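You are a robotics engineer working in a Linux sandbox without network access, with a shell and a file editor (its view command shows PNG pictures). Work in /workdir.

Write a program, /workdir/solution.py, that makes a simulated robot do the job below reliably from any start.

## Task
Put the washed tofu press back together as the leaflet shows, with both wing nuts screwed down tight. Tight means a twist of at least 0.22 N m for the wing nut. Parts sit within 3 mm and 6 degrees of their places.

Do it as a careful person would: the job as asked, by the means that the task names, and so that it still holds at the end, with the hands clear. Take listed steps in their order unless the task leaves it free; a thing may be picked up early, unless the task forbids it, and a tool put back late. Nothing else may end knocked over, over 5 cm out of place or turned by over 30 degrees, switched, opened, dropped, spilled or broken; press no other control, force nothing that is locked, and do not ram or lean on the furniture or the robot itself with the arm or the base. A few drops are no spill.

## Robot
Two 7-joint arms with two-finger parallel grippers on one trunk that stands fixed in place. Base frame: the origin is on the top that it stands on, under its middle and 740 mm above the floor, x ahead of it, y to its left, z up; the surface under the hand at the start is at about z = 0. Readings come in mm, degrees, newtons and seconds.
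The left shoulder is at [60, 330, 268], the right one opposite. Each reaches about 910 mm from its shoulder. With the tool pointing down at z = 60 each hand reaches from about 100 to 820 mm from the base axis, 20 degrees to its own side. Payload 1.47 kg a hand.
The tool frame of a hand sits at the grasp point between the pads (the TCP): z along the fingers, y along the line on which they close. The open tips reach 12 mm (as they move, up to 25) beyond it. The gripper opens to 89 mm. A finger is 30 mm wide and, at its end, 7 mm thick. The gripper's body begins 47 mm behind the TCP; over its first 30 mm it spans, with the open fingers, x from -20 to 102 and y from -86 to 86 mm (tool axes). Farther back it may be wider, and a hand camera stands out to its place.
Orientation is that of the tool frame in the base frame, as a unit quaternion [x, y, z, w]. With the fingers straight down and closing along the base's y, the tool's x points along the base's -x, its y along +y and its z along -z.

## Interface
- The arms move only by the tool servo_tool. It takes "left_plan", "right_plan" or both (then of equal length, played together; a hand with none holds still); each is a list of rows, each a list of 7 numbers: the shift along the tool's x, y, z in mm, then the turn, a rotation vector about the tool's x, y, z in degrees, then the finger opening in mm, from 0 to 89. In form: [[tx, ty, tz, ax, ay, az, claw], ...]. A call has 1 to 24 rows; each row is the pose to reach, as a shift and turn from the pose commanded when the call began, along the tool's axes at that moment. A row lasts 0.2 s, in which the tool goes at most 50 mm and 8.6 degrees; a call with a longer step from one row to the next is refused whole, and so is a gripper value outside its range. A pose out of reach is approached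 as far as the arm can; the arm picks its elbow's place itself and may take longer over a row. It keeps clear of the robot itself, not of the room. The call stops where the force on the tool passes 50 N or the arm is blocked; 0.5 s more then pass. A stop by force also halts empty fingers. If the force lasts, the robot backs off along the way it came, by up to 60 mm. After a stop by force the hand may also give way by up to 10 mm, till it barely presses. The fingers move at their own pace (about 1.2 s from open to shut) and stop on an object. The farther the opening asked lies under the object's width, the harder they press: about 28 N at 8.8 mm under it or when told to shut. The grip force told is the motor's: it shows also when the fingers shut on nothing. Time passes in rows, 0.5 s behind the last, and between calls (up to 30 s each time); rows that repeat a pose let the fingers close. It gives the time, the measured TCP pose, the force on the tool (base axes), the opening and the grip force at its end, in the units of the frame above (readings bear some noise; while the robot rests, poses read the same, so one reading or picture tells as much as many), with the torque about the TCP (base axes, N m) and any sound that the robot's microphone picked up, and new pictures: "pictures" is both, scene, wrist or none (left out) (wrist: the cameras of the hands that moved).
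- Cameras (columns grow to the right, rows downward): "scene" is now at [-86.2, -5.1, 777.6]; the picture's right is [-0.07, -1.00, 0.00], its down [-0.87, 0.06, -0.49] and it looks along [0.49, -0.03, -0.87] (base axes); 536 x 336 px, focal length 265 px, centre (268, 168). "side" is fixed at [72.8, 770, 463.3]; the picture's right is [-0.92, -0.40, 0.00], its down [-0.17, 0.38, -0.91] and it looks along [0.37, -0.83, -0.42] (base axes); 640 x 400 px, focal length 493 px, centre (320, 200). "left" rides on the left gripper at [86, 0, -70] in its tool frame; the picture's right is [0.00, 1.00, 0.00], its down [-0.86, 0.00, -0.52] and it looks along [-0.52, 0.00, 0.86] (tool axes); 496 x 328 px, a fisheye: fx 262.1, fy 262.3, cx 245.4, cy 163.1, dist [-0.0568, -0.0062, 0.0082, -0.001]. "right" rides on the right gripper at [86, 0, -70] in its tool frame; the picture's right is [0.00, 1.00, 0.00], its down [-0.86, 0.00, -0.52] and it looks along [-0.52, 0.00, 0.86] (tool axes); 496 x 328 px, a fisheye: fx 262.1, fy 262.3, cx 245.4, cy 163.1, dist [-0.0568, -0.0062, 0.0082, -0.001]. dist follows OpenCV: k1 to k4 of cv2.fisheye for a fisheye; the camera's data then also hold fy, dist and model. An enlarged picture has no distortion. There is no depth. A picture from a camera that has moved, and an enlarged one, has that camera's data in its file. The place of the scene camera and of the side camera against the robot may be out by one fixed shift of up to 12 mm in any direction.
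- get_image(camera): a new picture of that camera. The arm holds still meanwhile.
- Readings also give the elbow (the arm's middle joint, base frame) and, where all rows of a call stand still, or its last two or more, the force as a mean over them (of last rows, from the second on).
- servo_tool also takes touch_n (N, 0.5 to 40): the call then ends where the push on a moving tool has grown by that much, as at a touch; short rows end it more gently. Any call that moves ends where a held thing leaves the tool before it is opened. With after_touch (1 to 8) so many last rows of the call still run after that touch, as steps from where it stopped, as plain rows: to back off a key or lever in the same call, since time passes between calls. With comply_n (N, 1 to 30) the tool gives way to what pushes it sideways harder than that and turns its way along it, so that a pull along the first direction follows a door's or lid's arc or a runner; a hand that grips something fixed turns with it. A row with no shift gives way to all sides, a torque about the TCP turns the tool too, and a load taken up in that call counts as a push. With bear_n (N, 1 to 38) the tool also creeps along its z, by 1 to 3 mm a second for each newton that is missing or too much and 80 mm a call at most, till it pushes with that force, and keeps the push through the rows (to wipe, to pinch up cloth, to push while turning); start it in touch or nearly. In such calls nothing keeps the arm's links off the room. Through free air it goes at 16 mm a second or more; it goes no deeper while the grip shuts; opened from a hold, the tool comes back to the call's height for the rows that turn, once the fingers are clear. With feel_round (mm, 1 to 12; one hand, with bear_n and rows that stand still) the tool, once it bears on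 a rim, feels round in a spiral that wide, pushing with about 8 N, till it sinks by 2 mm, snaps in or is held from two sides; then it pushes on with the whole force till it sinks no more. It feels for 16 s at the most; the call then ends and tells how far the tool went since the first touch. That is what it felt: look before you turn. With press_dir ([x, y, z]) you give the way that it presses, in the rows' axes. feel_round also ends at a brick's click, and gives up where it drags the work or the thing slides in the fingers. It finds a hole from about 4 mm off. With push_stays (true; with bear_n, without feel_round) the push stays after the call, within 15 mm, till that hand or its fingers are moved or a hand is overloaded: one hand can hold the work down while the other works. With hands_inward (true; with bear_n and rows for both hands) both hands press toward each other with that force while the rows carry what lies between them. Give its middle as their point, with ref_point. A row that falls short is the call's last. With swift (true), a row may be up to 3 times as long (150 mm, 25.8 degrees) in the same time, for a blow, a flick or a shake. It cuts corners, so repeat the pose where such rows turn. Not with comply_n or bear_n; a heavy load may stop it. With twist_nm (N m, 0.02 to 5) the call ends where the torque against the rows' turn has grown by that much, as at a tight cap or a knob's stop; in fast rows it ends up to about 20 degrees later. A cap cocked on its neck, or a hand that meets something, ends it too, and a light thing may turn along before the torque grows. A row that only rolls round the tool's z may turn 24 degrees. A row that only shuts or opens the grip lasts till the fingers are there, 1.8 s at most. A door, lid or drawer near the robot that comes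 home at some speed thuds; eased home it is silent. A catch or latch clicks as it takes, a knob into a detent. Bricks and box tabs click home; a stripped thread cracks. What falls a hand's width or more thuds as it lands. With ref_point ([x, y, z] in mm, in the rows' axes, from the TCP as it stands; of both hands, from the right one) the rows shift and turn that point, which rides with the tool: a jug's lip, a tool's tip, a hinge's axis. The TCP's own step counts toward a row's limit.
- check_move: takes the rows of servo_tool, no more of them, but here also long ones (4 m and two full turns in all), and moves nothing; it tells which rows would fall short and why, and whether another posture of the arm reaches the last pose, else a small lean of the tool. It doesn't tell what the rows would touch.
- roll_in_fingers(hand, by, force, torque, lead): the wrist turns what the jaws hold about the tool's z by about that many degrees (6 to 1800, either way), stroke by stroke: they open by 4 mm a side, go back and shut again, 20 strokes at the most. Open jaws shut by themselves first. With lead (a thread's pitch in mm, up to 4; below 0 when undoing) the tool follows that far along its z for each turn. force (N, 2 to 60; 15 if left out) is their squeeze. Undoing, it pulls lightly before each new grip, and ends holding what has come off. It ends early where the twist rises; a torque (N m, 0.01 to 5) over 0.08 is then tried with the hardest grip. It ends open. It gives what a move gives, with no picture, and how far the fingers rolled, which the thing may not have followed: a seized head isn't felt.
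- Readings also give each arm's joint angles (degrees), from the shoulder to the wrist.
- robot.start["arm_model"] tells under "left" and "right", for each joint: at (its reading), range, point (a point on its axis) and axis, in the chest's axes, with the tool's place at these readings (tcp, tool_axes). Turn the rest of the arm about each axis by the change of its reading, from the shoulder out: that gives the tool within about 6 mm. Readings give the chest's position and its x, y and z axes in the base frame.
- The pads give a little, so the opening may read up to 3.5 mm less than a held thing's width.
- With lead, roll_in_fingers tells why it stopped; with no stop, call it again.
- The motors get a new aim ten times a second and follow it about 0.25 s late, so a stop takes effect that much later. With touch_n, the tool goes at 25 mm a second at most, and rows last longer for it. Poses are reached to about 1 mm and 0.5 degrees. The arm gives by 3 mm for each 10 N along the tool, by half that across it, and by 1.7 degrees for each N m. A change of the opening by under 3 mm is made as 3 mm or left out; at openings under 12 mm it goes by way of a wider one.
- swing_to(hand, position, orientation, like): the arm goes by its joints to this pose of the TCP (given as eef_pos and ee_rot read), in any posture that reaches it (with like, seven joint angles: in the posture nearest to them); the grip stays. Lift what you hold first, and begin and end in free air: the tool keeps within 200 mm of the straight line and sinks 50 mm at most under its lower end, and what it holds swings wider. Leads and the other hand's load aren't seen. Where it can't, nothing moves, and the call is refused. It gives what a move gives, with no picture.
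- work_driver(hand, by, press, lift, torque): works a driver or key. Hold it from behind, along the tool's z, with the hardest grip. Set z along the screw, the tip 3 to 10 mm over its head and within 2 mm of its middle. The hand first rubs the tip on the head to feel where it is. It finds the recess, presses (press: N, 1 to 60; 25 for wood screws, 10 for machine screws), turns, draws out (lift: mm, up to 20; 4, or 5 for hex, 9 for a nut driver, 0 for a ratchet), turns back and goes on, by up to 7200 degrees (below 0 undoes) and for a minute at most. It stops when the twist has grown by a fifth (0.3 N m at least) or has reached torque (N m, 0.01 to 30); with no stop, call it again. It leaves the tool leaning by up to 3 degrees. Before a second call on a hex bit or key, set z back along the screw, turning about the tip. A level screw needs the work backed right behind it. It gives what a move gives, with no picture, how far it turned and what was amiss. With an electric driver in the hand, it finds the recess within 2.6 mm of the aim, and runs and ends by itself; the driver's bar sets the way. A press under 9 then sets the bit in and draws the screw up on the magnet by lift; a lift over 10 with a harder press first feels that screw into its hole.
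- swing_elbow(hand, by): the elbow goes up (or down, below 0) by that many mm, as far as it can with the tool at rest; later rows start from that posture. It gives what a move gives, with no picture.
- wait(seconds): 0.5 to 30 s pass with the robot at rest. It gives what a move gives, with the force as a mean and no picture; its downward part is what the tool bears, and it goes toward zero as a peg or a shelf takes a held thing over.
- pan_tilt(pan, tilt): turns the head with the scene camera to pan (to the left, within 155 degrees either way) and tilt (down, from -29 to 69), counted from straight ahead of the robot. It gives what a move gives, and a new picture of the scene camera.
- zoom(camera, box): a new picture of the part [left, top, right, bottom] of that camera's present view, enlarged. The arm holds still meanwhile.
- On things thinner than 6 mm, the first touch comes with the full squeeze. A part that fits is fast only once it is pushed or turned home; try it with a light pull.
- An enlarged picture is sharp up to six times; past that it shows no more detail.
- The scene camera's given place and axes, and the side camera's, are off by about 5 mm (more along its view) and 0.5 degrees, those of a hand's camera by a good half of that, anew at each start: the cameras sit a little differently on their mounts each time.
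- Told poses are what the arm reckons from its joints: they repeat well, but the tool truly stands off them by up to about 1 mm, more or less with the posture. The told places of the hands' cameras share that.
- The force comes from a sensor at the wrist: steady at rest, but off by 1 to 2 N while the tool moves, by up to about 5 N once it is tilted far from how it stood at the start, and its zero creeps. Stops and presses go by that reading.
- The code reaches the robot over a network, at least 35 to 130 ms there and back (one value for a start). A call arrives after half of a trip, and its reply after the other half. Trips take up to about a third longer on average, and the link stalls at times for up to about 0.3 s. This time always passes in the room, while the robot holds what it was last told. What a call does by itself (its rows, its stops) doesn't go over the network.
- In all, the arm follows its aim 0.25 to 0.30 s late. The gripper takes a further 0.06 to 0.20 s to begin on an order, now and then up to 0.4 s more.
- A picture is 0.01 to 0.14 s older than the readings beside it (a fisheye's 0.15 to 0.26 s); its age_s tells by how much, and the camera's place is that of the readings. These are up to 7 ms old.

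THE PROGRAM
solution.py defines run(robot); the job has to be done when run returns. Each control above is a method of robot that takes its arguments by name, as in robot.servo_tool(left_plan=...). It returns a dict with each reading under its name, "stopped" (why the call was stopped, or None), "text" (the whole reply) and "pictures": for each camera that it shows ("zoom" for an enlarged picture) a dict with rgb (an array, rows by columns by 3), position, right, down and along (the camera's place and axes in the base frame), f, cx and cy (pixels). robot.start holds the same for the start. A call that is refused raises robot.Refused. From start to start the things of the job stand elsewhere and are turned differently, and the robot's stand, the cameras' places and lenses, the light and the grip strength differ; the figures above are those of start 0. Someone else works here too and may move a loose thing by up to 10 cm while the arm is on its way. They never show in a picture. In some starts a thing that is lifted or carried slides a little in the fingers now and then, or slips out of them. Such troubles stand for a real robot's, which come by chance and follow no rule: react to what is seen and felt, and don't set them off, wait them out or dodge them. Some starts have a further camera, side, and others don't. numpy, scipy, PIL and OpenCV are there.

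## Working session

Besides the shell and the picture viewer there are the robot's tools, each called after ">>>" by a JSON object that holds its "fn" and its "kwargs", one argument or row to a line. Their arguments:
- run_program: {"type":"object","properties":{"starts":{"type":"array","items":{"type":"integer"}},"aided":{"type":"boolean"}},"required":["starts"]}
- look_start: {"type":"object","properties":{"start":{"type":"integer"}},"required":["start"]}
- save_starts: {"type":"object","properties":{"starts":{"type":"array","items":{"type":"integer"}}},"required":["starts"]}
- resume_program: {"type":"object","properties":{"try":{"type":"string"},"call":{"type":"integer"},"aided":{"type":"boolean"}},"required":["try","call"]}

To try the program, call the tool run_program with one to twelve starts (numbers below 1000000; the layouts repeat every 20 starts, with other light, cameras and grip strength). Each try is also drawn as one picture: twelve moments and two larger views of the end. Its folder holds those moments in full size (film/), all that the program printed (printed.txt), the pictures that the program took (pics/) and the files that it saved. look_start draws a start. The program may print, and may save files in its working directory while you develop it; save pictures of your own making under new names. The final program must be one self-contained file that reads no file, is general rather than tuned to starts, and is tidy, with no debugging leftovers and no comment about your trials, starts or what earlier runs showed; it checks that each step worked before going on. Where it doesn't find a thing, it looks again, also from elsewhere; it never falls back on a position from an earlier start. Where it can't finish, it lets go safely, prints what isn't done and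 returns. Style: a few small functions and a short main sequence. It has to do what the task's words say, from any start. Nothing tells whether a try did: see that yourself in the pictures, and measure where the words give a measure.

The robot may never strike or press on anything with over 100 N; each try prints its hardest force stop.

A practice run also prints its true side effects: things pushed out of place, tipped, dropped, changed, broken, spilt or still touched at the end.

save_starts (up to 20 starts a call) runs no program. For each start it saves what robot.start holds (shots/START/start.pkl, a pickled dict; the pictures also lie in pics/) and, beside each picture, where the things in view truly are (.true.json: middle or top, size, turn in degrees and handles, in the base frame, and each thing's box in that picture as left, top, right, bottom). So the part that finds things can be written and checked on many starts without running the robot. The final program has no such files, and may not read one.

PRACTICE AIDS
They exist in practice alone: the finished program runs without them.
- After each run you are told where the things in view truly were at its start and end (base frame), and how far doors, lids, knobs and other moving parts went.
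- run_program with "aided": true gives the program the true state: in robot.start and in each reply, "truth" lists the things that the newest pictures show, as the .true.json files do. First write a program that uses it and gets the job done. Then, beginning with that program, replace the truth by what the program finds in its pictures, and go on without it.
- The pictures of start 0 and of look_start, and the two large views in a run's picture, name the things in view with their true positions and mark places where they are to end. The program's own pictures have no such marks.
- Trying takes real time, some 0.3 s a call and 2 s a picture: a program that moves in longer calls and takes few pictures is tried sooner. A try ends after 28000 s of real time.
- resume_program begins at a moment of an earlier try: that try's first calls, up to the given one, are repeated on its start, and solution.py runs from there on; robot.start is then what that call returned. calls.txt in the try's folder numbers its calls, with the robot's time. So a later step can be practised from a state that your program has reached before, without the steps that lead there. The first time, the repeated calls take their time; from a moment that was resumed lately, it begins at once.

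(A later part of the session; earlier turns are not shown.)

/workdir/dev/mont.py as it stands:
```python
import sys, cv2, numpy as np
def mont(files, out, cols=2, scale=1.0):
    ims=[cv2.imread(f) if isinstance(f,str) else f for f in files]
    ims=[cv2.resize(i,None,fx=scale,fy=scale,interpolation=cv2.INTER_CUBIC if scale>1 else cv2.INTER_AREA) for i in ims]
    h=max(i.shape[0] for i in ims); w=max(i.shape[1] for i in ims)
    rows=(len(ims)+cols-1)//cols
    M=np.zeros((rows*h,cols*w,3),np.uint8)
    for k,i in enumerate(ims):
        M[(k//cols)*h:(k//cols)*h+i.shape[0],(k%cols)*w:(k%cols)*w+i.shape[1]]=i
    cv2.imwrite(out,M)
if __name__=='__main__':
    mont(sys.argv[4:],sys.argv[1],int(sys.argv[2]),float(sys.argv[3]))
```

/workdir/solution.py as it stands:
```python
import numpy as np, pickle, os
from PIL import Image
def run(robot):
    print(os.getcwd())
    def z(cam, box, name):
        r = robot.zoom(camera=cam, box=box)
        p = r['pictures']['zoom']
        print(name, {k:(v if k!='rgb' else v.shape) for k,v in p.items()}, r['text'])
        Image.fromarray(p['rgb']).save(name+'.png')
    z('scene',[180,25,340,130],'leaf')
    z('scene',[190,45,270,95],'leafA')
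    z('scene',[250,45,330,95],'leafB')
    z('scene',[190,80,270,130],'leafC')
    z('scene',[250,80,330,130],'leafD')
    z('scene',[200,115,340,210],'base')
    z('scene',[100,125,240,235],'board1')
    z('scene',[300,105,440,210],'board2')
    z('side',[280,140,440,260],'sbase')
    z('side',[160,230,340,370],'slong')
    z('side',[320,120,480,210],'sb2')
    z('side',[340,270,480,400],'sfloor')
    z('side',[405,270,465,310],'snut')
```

View /workdir/tmp/a.png

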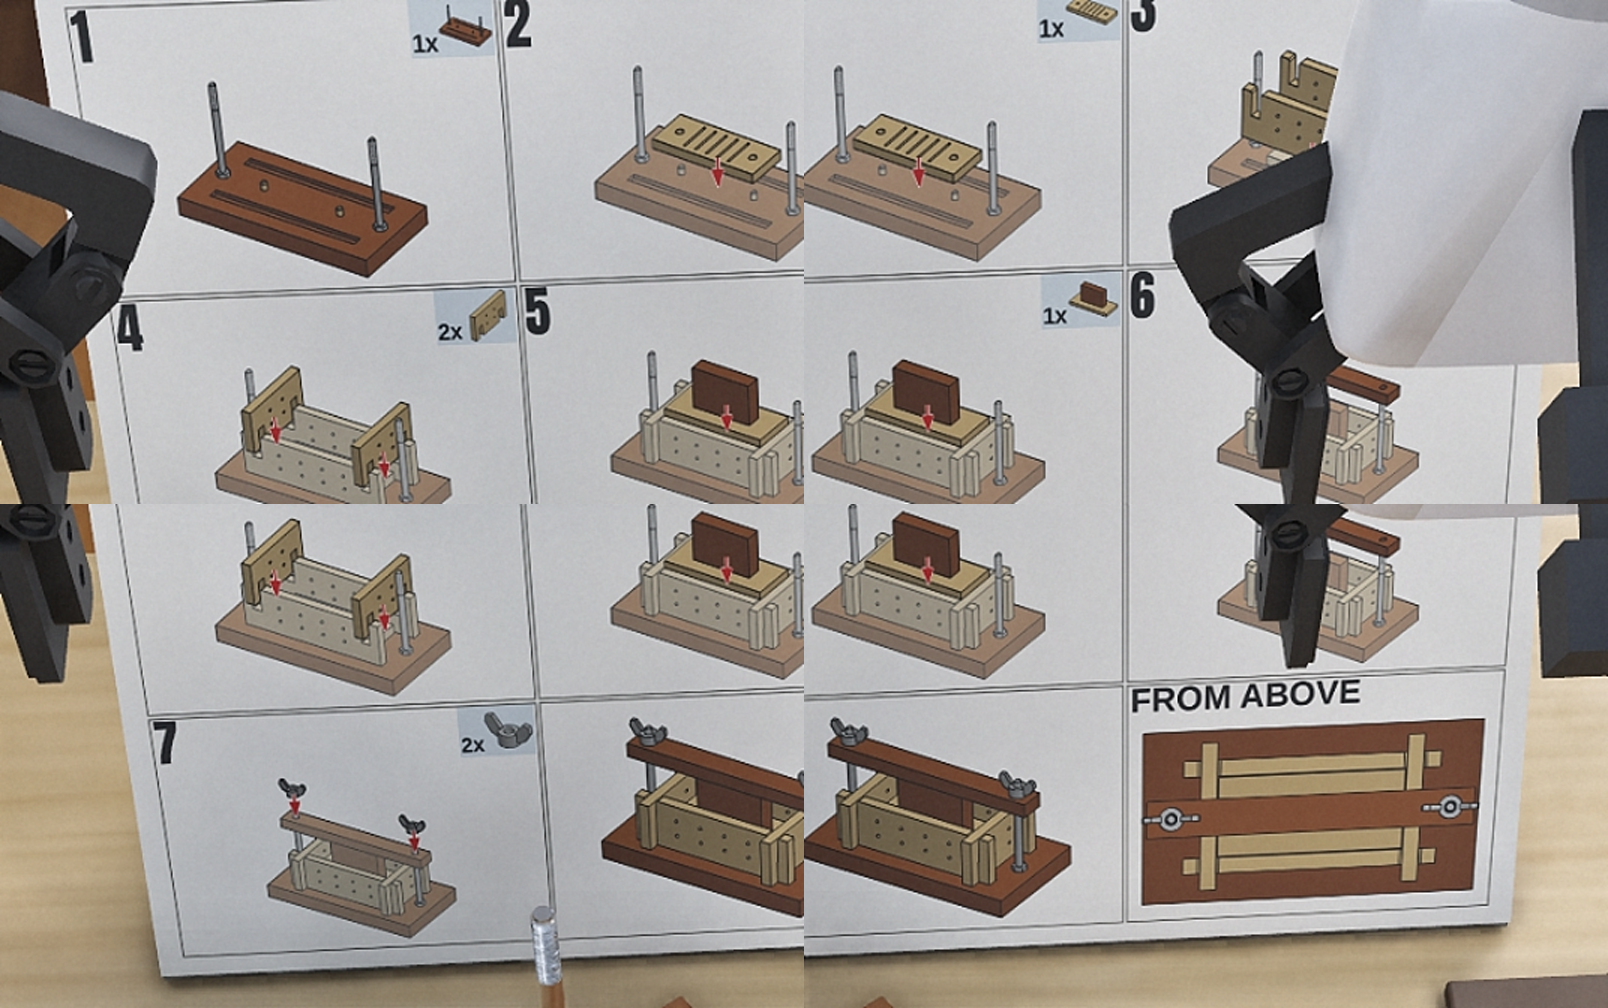

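View /workdir/tmp/b.png

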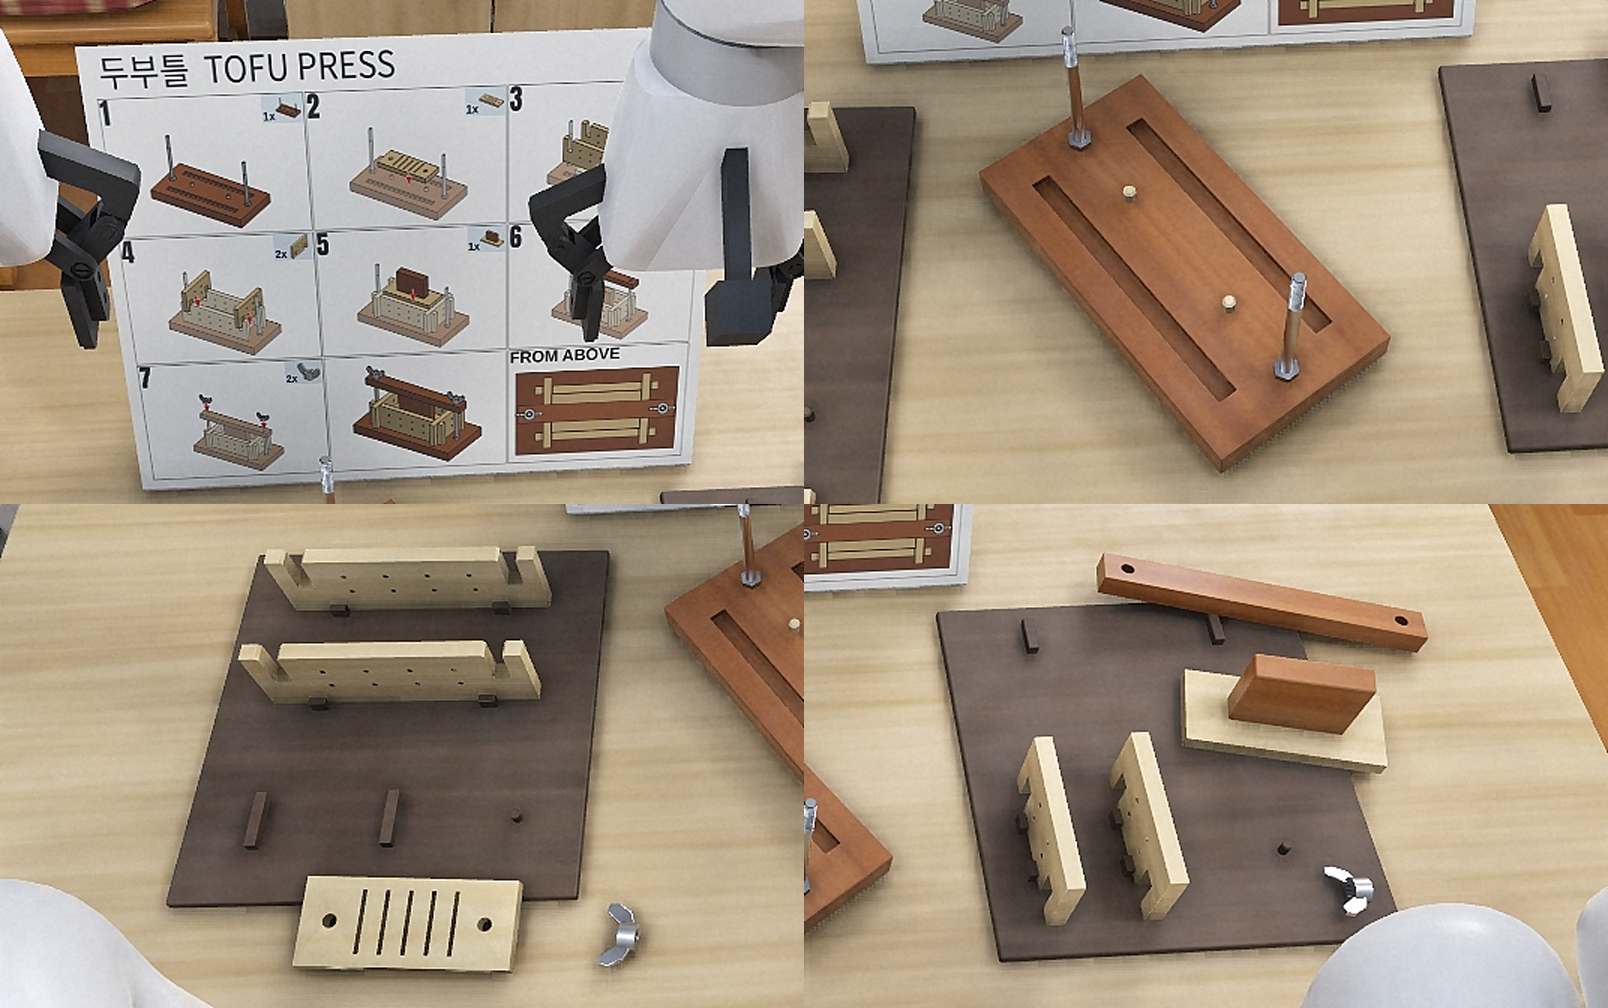

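View /workdir/tmp/c.png

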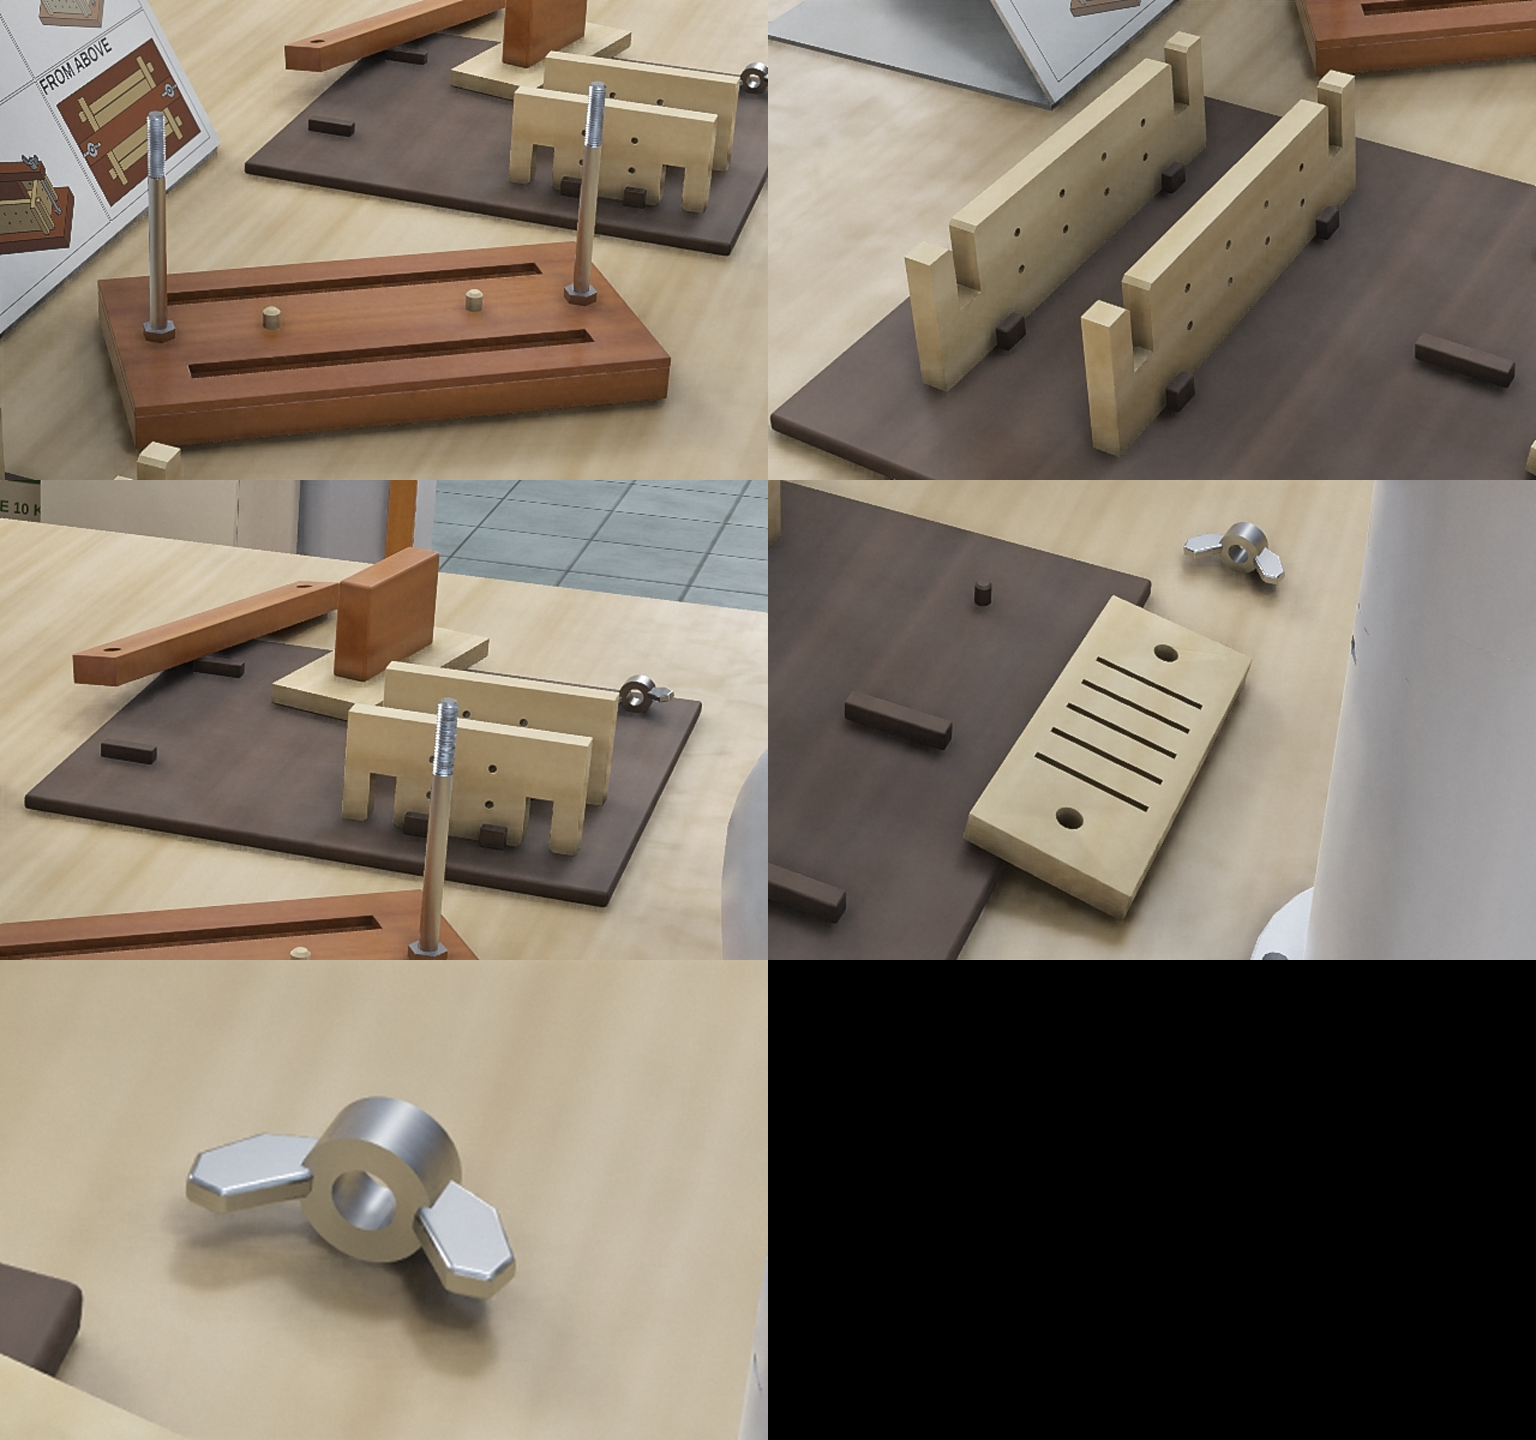

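```bash
cd /workdir; python3 - <<'E'
import sys; sys.path.insert(0,'dev')
from mont import mont
mont([f'shots/{s}/pics/000_scene.png' for s in range(0,12)],'tmp/a.png',3,1.0)
mont([f'shots/{s}/pics/000_scene.png' for s in range(12,20)],'tmp/b.png',3,1.0)
E
```

```text
(no output)
```

View /workdir/tmp/a.png

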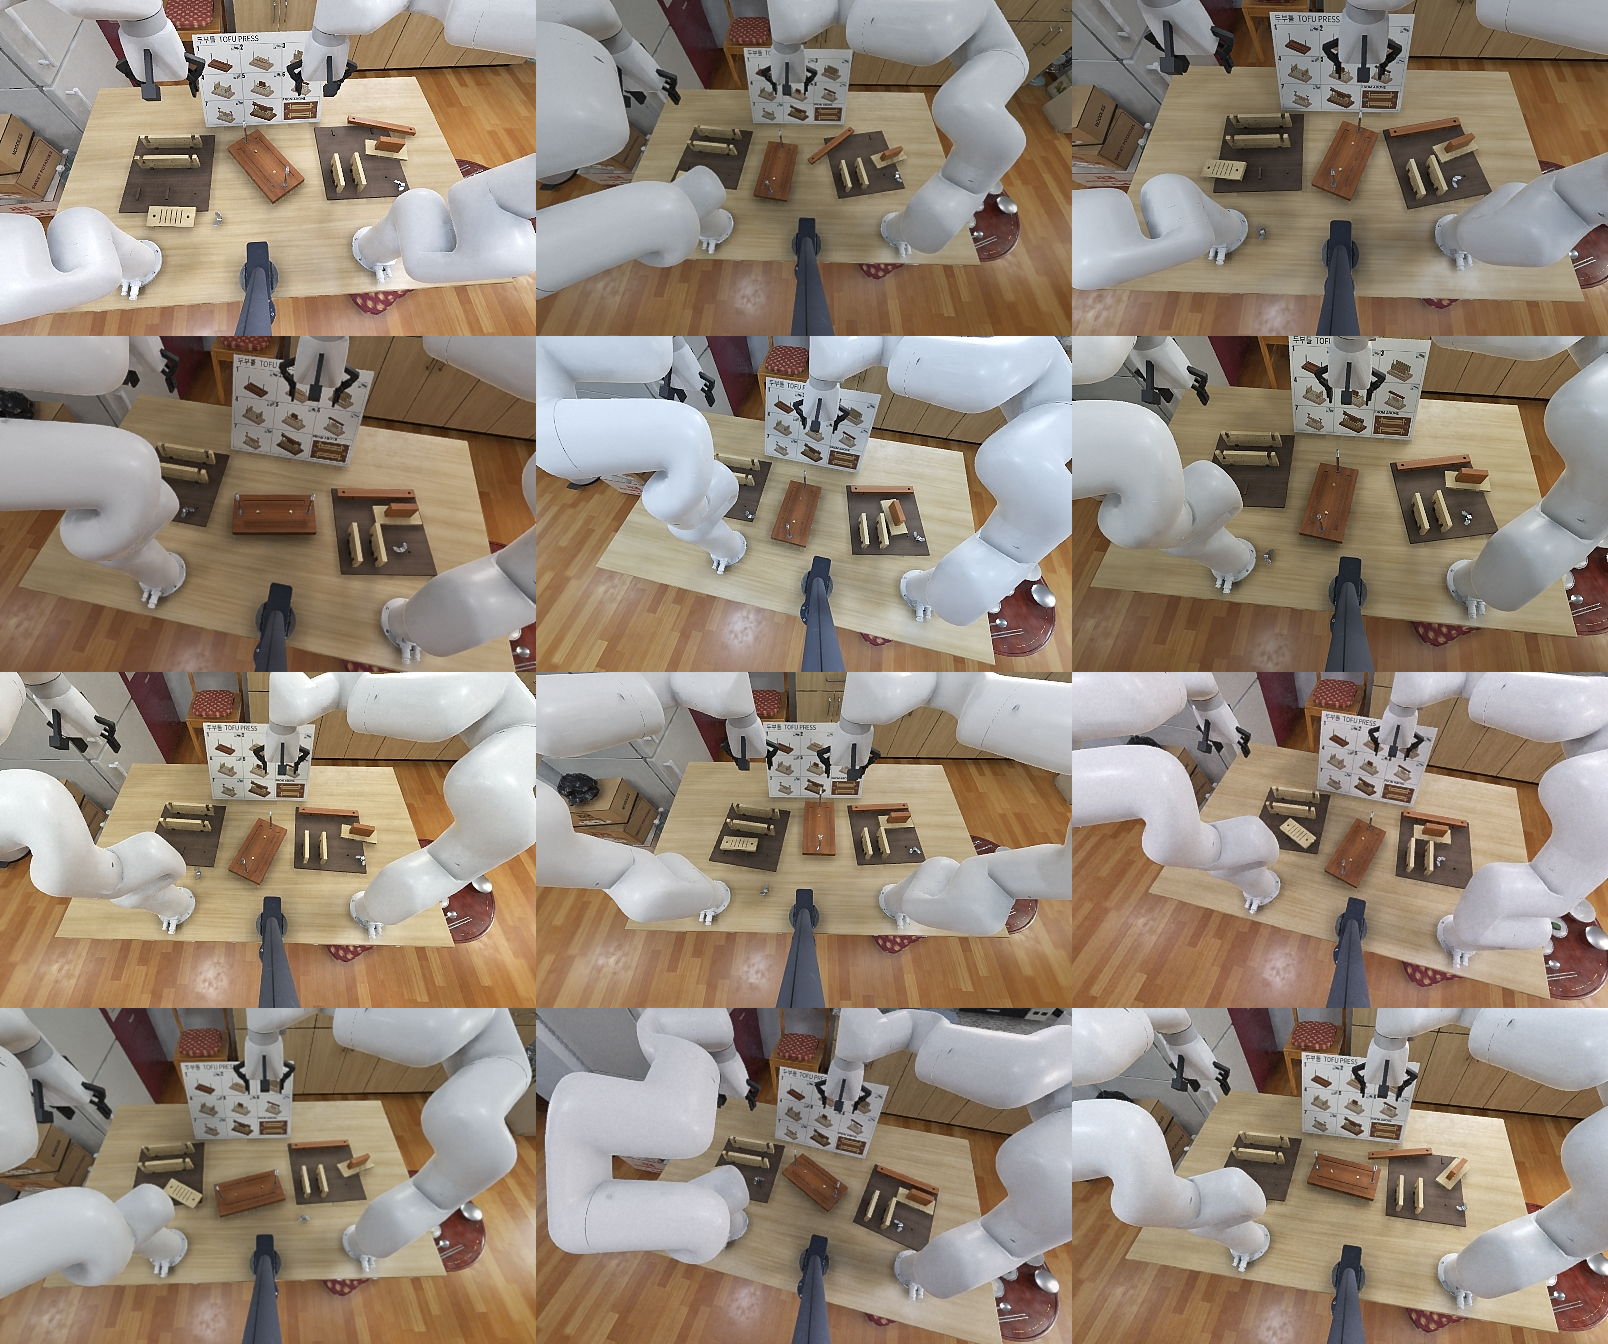

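View /workdir/tmp/b.png

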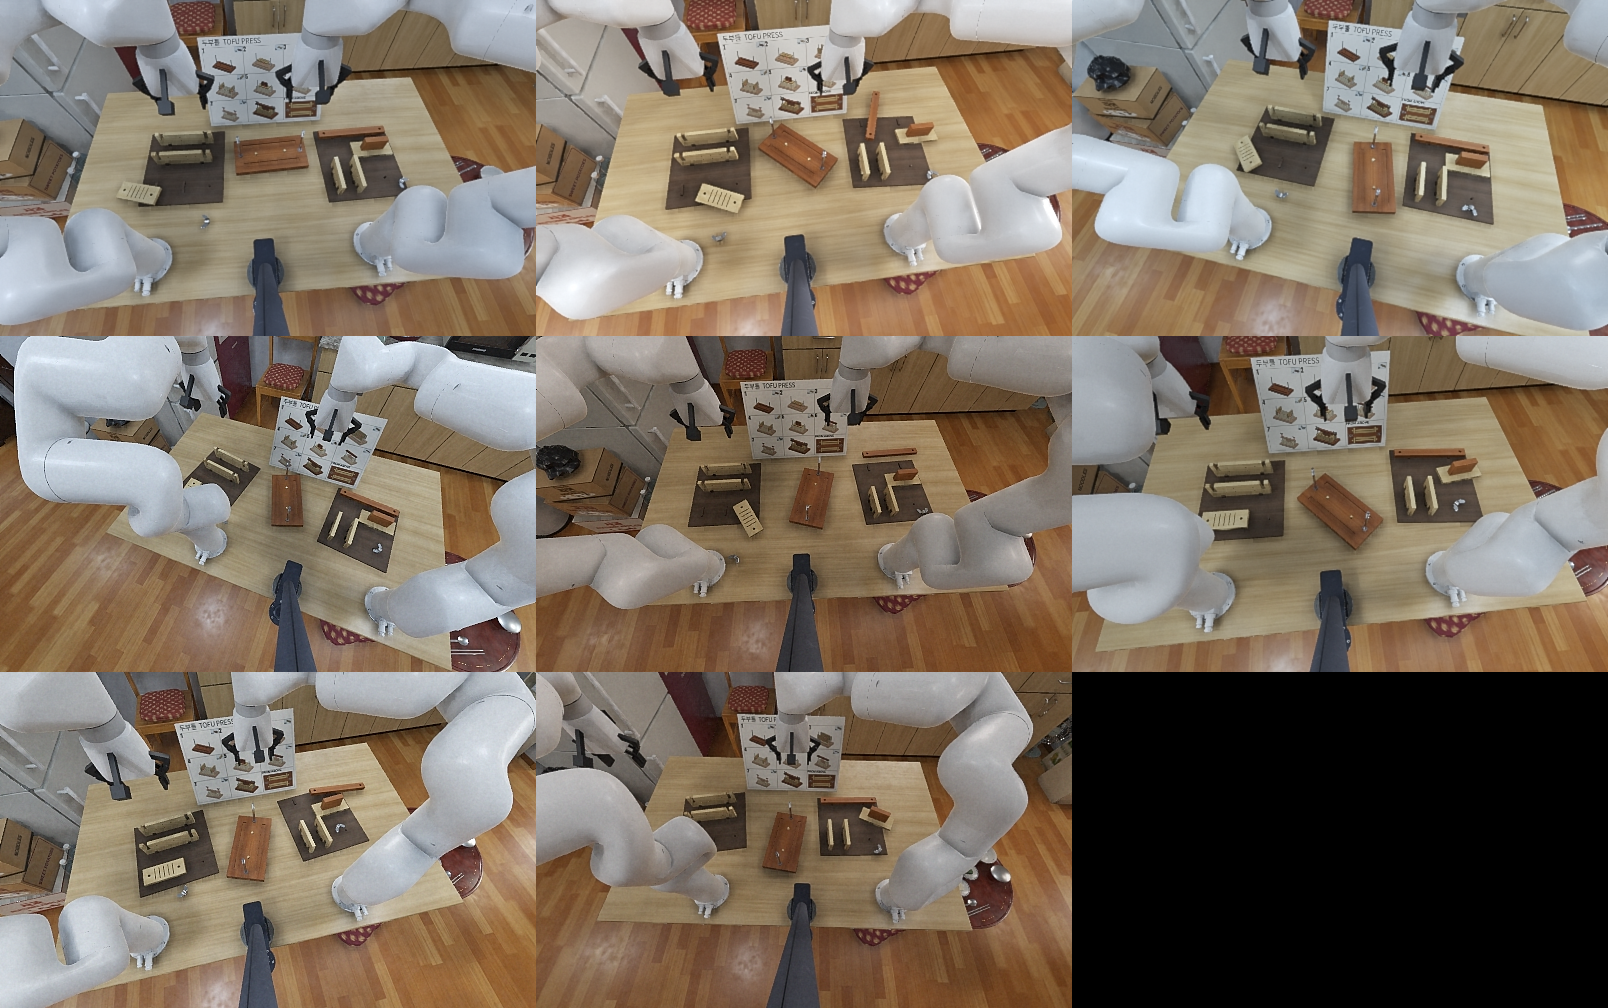

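```bash
cd /workdir
cat > dev/x0.py <<'E'
import numpy as np, pickle, time
from scipy.spatial.transform import Rotation as Rot
def T(R=None,p=(0,0,0)):
    M=np.eye(4)
    if R is not None: M[:3,:3]=R
    M[:3,3]=p
    return M
def rot(ax,deg): return Rot.from_euler(ax,deg,degrees=True).as_matrix()
def down(yaw,lean=0): return rot('z',yaw)@rot('x',180)@rot('y',lean)
class Arm:
    def __init__(s,robot,name):
        s.robot=robot; s.name=name; s.r=robot.start; s.claw=89
        m=robot.start['arm_model'][name] if 'arm_model' in robot.start else pickle.load(open('/workdir/shots/0/start.pkl','rb'))['arm_model'][name]
        ch=np.array([0,0,268.])
        s.q0=np.array(m['at']); s.rng=np.array(m['range']); s.pt=np.array(m['point'])+ch; s.ax=np.array(m['axis'])
        s.T0=T(np.array(m['tool_axes']).T,np.array(m['tcp'])+ch)
    @property
    def pose(s): return T(Rot.from_quat(s.r[s.name+'_ee_rot']).as_matrix(),s.r[s.name+'_eef_pos'])
    @property
    def q(s): return np.array(s.r[s.name+'_joint angles'])
    def fk(s,q):
        M=np.eye(4); J=np.zeros((6,7)); ps=[];axs=[]
        for i in range(7):
            ps.append(M[:3,:3]@s.pt[i]+M[:3,3]); axs.append(M[:3,:3]@s.ax[i])
            R=Rot.from_rotvec(s.ax[i]*np.radians(q[i]-s.q0[i])).as_matrix()
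            M=M@T(R,s.pt[i]-R@s.pt[i])
        M=M@s.T0
        for i in range(7):
            J[:3,i]=np.cross(axs[i],M[:3,3]-ps[i]); J[3:,i]=axs[i]*200
        return M,J,np.array(ps)
    def ik(s,G):
        sh=s.pt[0]; az=np.degrees(np.arctan2(G[1,3]-sh[1],G[0,3]-sh[0])); sg=s.ax[0][2]
        best=None
        for j7 in (0,120,-120):
            q=np.array([az*sg,0,0,70,0,70,j7],float)
            for it in range(100):
                M,J,_=s.fk(q)
                e=np.r_[G[:3,3]-M[:3,3],200*Rot.from_matrix(G[:3,:3]@M[:3,:3].T).as_rotvec()]
                Ji=J.T@np.linalg.inv(J@J.T+100*np.eye(6))
                n=np.zeros(7); n[2]=-np.radians(q[2])*0.2
                d=np.degrees(Ji@e+(np.eye(7)-Ji@J)@n); d*=min(1,15/np.abs(d).max())
                q=np.clip(q+d,s.rng[:,0]+3,s.rng[:,1]-3)
            err=np.linalg.norm(e)
            if best is None or err<best[0]-0.1: best=(err,q)
        return best
    def swing(s,G):
        err,q=s.ik(G)
        t=time.time()
        s.r=s.robot.swing_to(hand=s.name,position=G[:3,3].tolist(),orientation=Rot.from_matrix(G[:3,:3]).as_quat().tolist(),like=q.tolist())
        print('swing',s.name,G[:3,3].round(1),'err',round(err,1),q.round(0),'->',s.q,s.pose[:3,3],s.r['stopped'],'t',s.r['t'],'real',round(time.time()-t,1))
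    def move(s,G,claw=None,step=40,**kw):
        if claw is not None: s.claw=claw
        D=np.linalg.inv(s.pose)@G; v=Rot.from_matrix(D[:3,:3]).as_rotvec(degrees=True)
        n=int(max(1,np.ceil(np.linalg.norm(D[:3,3])/step),np.ceil(np.linalg.norm(v)/8)))
        rows=[list(D[:3,3]*k/n)+list(v*k/n)+[s.claw] for k in range(1,n+1)]
        t=time.time()
        s.r=s.robot.servo_tool(**{s.name+'_plan':rows},**kw)
        print('move',s.name,G[:3,3].round(1),'->',s.q,s.pose[:3,3],s.r['stopped'],'t',s.r['t'],'real',round(time.time()-t,1))
        return s.r
CAM=T(np.array([[0,1,0],[-.8567,0,-.5158],[-.5158,0,.8567]]).T,[86,0,-70])
def lookpose(pt,dist,yaw,lean):
    R=down(yaw,lean); C=R@CAM[:3,:3]
    cp=np.array(pt)-C[:,2]*dist
    return T(R,cp-R@CAM[:3,3])
E
cat dev/x0.py - > solution.py <<'E'
def run(robot):
    L=Arm(robot,'left'); R=Arm(robot,'right')
    def shot(a,name,zs=(2,)):
        t=time.time()
        r=robot.get_image(camera=a.name); out=[r['pictures'][a.name]]
        for z in zs:
            r=robot.zoom(camera=a.name,box=[248-248/z,164-164/z,248+248/z,164+164/z]); out.append(r['pictures']['zoom'])
        print(name,{k:v for k,v in out[-1].items() if k!='rgb'},r['text'],time.time()-t)
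        pickle.dump((a.r[a.name+'_eef_pos'],a.r[a.name+'_ee_rot'],out),open(name+'.pkl','wb'))
    R.swing(T(down(-60),[300,-450,330]))
    L.swing(T(down(0),[300,300,250]))
    print(L.r['text'])
    for i,(pt,d,yaw,lean) in enumerate([((351,-34,20),330,-56,31),((351,-34,20),330,124,0),((351,-34,20),330,34,10),((363,275,40),230,0,-15),((363,275,40),230,0,31),((187,252,15),220,0,31),((172,116,9),170,0,31),((172,116,9),170,-90,0)]):
        L.swing(lookpose(pt,d,yaw,lean)); shot(L,'L%d'%i,(2,) if i<6 else (2,5))
    r=robot.zoom(camera='left',box=[0,0,200,150]); print(r['text'],{k:v for k,v in r['pictures']['zoom'].items() if k!='rgb'})
    for yaw in (24,-66):
        L.swing(T(down(yaw),[270,330,200]))
        for claw in (89,40,12):
            L.move(L.pose,claw)
            print(L.r['left_finger_gap'])
            r=robot.zoom(camera='side',box=[120,0,520,250])
            r2=robot.get_image(camera='left')
            pickle.dump((L.r['left_eef_pos'],L.r['left_ee_rot'],[r['pictures']['zoom'],r2['pictures']['left']]),open('G%d_%d.pkl'%(yaw,claw),'wb'))
    for i,(pt,d,yaw,lean) in enumerate([((292,-261,40),230,90,-15),((292,-261,40),230,0,31),((382,-452,30),250,-13,0),((382,-452,30),250,77,10),((484,-462,20),300,-13,31),((246,-458,17),170,0,31)]):
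        R.swing(lookpose(pt,d,yaw,lean)); shot(R,'R%d'%i,(2,) if i<5 else (2,5))
E
```

```text
(no output)
```

>>> {"fn": "run_program", "kwargs": {
  "starts": [0]
}}

```text
start 0: the program crashed; ended at 24 s after 18 calls; force stops 0; side effects: none; picture: runs/004_start0/film.png
truly, at the start (base frame, mm): tofu press base middle [351.0, -34.0, 68.0], turned 34.0 degrees; slotted floor middle [187.0, 252.0, 11.0], turned 85.0 degrees; long side wall middle [363.0, 275.0, 38.0], turned -92.0 degrees; short end wall middle [292.0, -261.0, 36.0], turned 0.0 degrees; long side wall middle [443.0, 272.0, 38.0], turned -92.0 degrees; short end wall middle [292.0, -326.0, 36.0], turned 0.0 degrees; pressing lid middle [382.0, -452.0, 41.0], turned -103.0 degrees; cross bar middle [484.0, -462.0, 20.0], turned 77.0 degrees; wing nut middle [172.0, 116.0, 9.0], turned 171.0 degrees; wing nut middle [246.0, -458.0, 17.0], turned 178.0 degrees; tofu press leaflet middle [622.0, -40.0, 133.0], turned -90.0 degrees; second tofu press board middle [357.0, -357.0, 9.0], turned -90.0 degrees; first tofu press board middle [348.0, 276.0, 9.0], turned -92.0 degrees
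truly, at the end (base frame, mm): tofu press base middle [351.0, -34.0, 68.0], turned 34.0 degrees; slotted floor middle [187.0, 252.0, 11.0], turned 85.0 degrees; long side wall middle [363.0, 275.0, 38.0], turned -92.0 degrees; short end wall middle [292.0, -261.0, 36.0], turned 0.0 degrees; long side wall middle [443.0, 272.0, 38.0], turned -92.0 degrees; short end wall middle [292.0, -326.0, 36.0], turned 0.0 degrees; pressing lid middle [382.0, -452.0, 41.0], turned -103.0 degrees; cross bar middle [484.0, -462.0, 20.0], turned 77.0 degrees; wing nut middle [172.0, 116.0, 9.0], turned 171.0 degrees; wing nut middle [246.0, -458.0, 17.0], turned 178.0 degrees; first tofu press board middle [348.0, 276.0, 9.0], turned -92.0 degrees; second tofu press board middle [357.0, -357.0, 9.0], turned -90.0 degrees; tofu press leaflet middle [622.0, -40.0, 133.0], turned -90.0 degrees
0.4266, -0.8574]), 'f': 454.8, 'cx': 241.5, 'cy': 245.9, 'age_s': 0.239} 1.74 times; it has an f, cx and cy of its own 1.468616247177124
swing left [389.1  -8.3 244.1] err 0.0 [ 50.  -1.   0. 116. -11.  64.  89.] -> [ 45.7  -0.8   4.5 115.8 -11.   64.5  88.8] [389.7  -8.8 244.5] None t 17.9 real 1.9
L2 {'position': array([449.4,  32. , 329. ]), 'right': array([ 5.595e-01, -8.288e-01,  4.000e-04]), 'down': array([-0.7729, -0.5215,  0.3616]), 'along': array([-0.2995, -0.2026, -0.9323]), 'f': 454.8, 'cx': 241.5, 'cy': 245.9, 'age_s': 0.256} 1.74 times; it has an f, cx and cy of its own 1.416405439376831
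swing left [427.4 275.  154.3] err 0.0 [  7.  -2.  -0. 130.   2.  67.   6.] -> [ 23.6  -1.7 -16.2 129.8   1.7  66.9   6.6] [426.9 275.6 154.2] None t 20.8 real 2.0
L3 {'position': array([528. , 275.3, 199.8]), 'right': array([ 2.0e-04, -1.0e+00,  1.9e-03]), 'down': array([-0.6922,  0.0013,  0.7217]), 'along': array([-0.7217, -0.0014, -0.6922]), 'f': 454.8, 'cx': 241.5, 'cy': 245.9, 'age_s': 0.253} 1.74 times; it has an f, cx and cy of its own 1.6943163871765137
swing left [325.5 275.  165.7] err 86.4 [ 18. -75.  -3. 178. -18.  41.  27.] -> [ 45.9 -80.7 -39.1 180.9 -64.6  60.1  55.2] [325.6 274.9 165.7] None t 23.6 real 2.0
L4 {'position': array([363.7, 274.6, 270.6]), 'right': array([-3.8e-03, -1.0e+00,  9.0e-04]), 'down': array([-1.    ,  0.0038,  0.0049]), 'along': array([-4.9e-03, -9.0e-04, -1.0e+00]), 'f': 454.8, 'cx': 241.5, 'cy': 245.9, 'age_s': 0.25} 1.74 times; it has an f, cx and cy of its own 1.3964455127716064
Traceback (most recent call last):
  File "solution.py", line 78, in run
    L.swing(lookpose(pt,d,yaw,lean)); shot(L,'L%d'%i,(2,) if i<6 else (2,5))
    ~~~~~~~^^^^^^^^^^^^^^^^^^^^^^^^^
  File "solution.py", line 49, in swing
    s.r=s.robot.swing_to(hand=s.name,position=G[:3,3].tolist(),orientation=Rot.from_matrix(G[:3,:3]).as_quat().tolist(),like=q.tolist())
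        ~~~~~~~~~~~~~~~~^^^^^^^^^^^^^^^^^^^^^^^^^^^^^^^^^^^^^^^^^^^^^^^^^^^^^^^^^^^^^^^^^^^^^^^^^^^^^^^^^^^^^^^^^^^^^^^^^^^^^^^^^^^^^^^^
Refused: it found no way there; nothing moved
```

```bash
cd /workdir; d=$(ls -d runs/* | tail -1); echo $d; cut -c1-330 $d/printed.txt | head -90
```

```text
runs/004_start0
swing right [ 300. -450.  330.] err 0.0 [-27. -41.   0. 135.   0.  86.  33.] -> [-2.640e+01 -4.150e+01 -2.000e-01  1.353e+02 -1.000e-01  8.610e+01
  3.380e+01] [ 300.2 -450.   330.3] None t 4.3 real 3.3
swing left [300. 300. 250.] err 0.0 [  7. -49.   0. 152.   0.  77.   7.] -> [  6.7 -48.7   0.3 152.1   0.3  76.5   7. ] [300.  299.7 249.6] None t 8.1 real 2.9
t: 8.1
left_eef_pos: [300.0, 299.7, 249.6]
left_ee_rot: [1.0, 0.001, 0.0, 0.001]
left_force: [-0.4, -0.1, 0.1]
left_wrist_torque: [0.01, -0.07, 0.0]
left_finger_gap: 88.9
left_finger_force: 0.0
left_joint angles: [6.7, -48.7, 0.3, 152.1, 0.3, 76.5, 7.0]
left_elbow: [-124.0, 351.1, 501.1]
right_eef_pos: [300.3, -449.9, 330.4]
right_ee_rot: [0.865, -0.502, 0.0, -0.001]
right_force: [0.2, -0.1, 0.3]
right_wrist_torque: [0.02, 0.03, 0.03]
right_finger_gap: 88.9
right_finger_force: 0.1
right_joint angles: [-26.3, -41.5, -0.2, 135.3, -0.1, 86.1, 33.7]
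right_elbow: [-78.9, -262.1, 521.9]
chest position: [0.1, 0.1, 267.9]
chest axes: [[1.0, 0.0, 0.0], [0.0, 1.0, 0.0], [0.0, 0.0, 1.0]]
head pan, tilt: [-3.9, 60.4]
swing left [330.1  -3.  245.7] err 0.0 [ 50. -27.  -0. 152.   7.  24. -11.] -> [ 49.2 -27.3   1.4 152.3   7.3  24.4 -11.3] [329.6  -3.2 245.8] None t 10.1 real 1.6
L0 {'position': array([350.5, -34.9, 350.1]), 'right': array([-0.8288, -0.5595, -0.002 ]), 'down': array([-0.5595,  0.8288,  0.0018]), 'along': array([ 8.0e-04,  2.7e-03, -1.0e+00]), 'f': 454.8, 'cx': 241.5, 'cy': 245.9, 'age_s': 0.253} 1.74 times; it has an f, cx and cy of its own 1.473010540008545
swing left [303.9  35.8 232.7] err 5.9 [ 48. -17.   2. 133.   1.  63. 172.] -> [ 42.8 -16.9   7.  133.3   2.2  63.7 172.6] [303.8  36.  232.4] None t 14.9 real 3.5
L1 {'position': array([255. , 107.1, 303.6]), 'right': array([ 8.285e-01,  5.601e-01, -3.000e-04]), 'down': array([ 0.4803, -0.7101,  0.5148]), 'along': array([ 0.288 , -0.4266, -0.8574]), 'f': 454.8, 'cx': 241.5, 'cy': 245.9, 'age_s': 0.239} 1.74 times; it has an f, cx and cy of its own 1.468616247177124
swing left [389.1  -8.3 244.1] err 0.0 [ 50.  -1.   0. 116. -11.  64.  89.] -> [ 45.7  -0.8   4.5 115.8 -11.   64.5  88.8] [389.7  -8.8 244.5] None t 17.9 real 1.9
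L2 {'position': array([449.4,  32. , 329. ]), 'right': array([ 5.595e-01, -8.288e-01,  4.000e-04]), 'down': array([-0.7729, -0.5215,  0.3616]), 'along': array([-0.2995, -0.2026, -0.9323]), 'f': 454.8, 'cx': 241.5, 'cy': 245.9, 'age_s': 0.256} 1.74 times; it has an f, cx and cy of its own 1.416405439376831
swing left [427.4 275.  154.3] err 0.0 [  7.  -2.  -0. 130.   2.  67.   6.] -> [ 23.6  -1.7 -16.2 129.8   1.7  66.9   6.6] [426.9 275.6 154.2] None t 20.8 real 2.0
L3 {'position': array([528. , 275.3, 199.8]), 'right': array([ 2.0e-04, -1.0e+00,  1.9e-03]), 'down': array([-0.6922,  0.0013,  0.7217]), 'along': array([-0.7217, -0.0014, -0.6922]), 'f': 454.8, 'cx': 241.5, 'cy': 245.9, 'age_s': 0.253} 1.74 times; it has an f, cx and cy of its own 1.6943163871765137
swing left [325.5 275.  165.7] err 86.4 [ 18. -75.  -3. 178. -18.  41.  27.] -> [ 45.9 -80.7 -39.1 180.9 -64.6  60.1  55.2] [325.6 274.9 165.7] None t 23.6 real 2.0
L4 {'position': array([363.7, 274.6, 270.6]), 'right': array([-3.8e-03, -1.0e+00,  9.0e-04]), 'down': array([-1.    ,  0.0038,  0.0049]), 'along': array([-4.9e-03, -9.0e-04, -1.0e+00]), 'f': 454.8, 'cx': 241.5, 'cy': 245.9, 'age_s': 0.25} 1.74 times; it has an f, cx and cy of its own 1.3964455127716064
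Traceback (most recent call last):
  File "solution.py", line 78, in run
    L.swing(lookpose(pt,d,yaw,lean)); shot(L,'L%d'%i,(2,) if i<6 else (2,5))
    ~~~~~~~^^^^^^^^^^^^^^^^^^^^^^^^^
  File "solution.py", line 49, in swing
    s.r=s.robot.swing_to(hand=s.name,position=G[:3,3].tolist(),orientation=Rot.from_matrix(G[:3,:3]).as_quat().tolist(),like=q.tolist())
        ~~~~~~~~~~~~~~~~^^^^^^^^^^^^^^^^^^^^^^^^^^^^^^^^^^^^^^^^^^^^^^^^^^^^^^^^^^^^^^^^^^^^^^^^^^^^^^^^^^^^^^^^^^^^^^^^^^^^^^^^^^^^^^^^
Refused: it found no way there; nothing moved
```

```bash
cd /workdir; sed -i 's/^import numpy as np, pickle, time/import numpy as np, pickle, time\nnp.set_printoptions(suppress=True,linewidth=200,precision=2)/' dev/x0.py; cat dev/x0.py - > solution.py <<'E'
def run(robot):
    L=Arm(robot,'left'); R=Arm(robot,'right')
    def shot(a,name,zs=(2,)):
        r=robot.get_image(camera=a.name); out=[r['pictures'][a.name]]
        for z in zs:
            r=robot.zoom(camera=a.name,box=[248-248/z,164-164/z,248+248/z,164+164/z]); out.append(r['pictures']['zoom'])
        pickle.dump((a.r[a.name+'_eef_pos'],a.r[a.name+'_ee_rot'],out),open(name+'.pkl','wb'))
    def go(a,G):
        if a.ik(G)[0]>10: print('no ik'); return False
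        try: a.swing(G); return True
        except robot.Refused as e: print('refused',e); return False
    R.swing(T(down(-60),[300,-450,330]))
    L.swing(T(down(0),[350,300,250]))
    for yaw in (24,-66):
        L.swing(T(down(yaw),[290,300,200]))
        for claw in (89,40,12):
            L.move(L.pose,claw)
            print(L.r['left_finger_gap'])
            r=robot.zoom(camera='side',box=[60,-100,540,200] if 0 else [100,0,500,250])
            r2=robot.get_image(camera='left')
            pickle.dump((L.r['left_eef_pos'],L.r['left_ee_rot'],[r['pictures']['zoom'],r2['pictures']['left']]),open('G%d_%d.pkl'%(yaw,claw),'wb'))
    L.move(L.pose,89)
    r=robot.zoom(camera='left',box=[0,0,200,150]); print(r['text'],{k:v for k,v in r['pictures']['zoom'].items() if k!='rgb'})
    for i,(pt,d,yaw,lean) in enumerate([((187,252,15),220,-90,-10),((187,252,15),220,-150,0),((172,116,9),170,-140,10),((172,116,9),170,-90,0),((172,116,9),170,30,0)]):
        if go(L,lookpose(pt,d,yaw,lean)): shot(L,'L%d'%(i+5),(2,) if i<2 else (2,5))
    go(L,T(down(0),[350,300,250]))
    for i,(pt,d,yaw,lean) in enumerate([((292,-261,40),230,90,-15),((292,-261,40),230,0,0),((382,-452,30),250,-13,0),((382,-452,30),250,77,10),((484,-462,20),300,-13,31),((484,-462,20),300,-103,0),((246,-458,17),170,0,0),((246,-458,17),170,-90,0)]):
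        if go(R,lookpose(pt,d,yaw,lean)): shot(R,'R%d'%i,(2,) if i<6 else (2,5))
E
```

```text
(no output)
```

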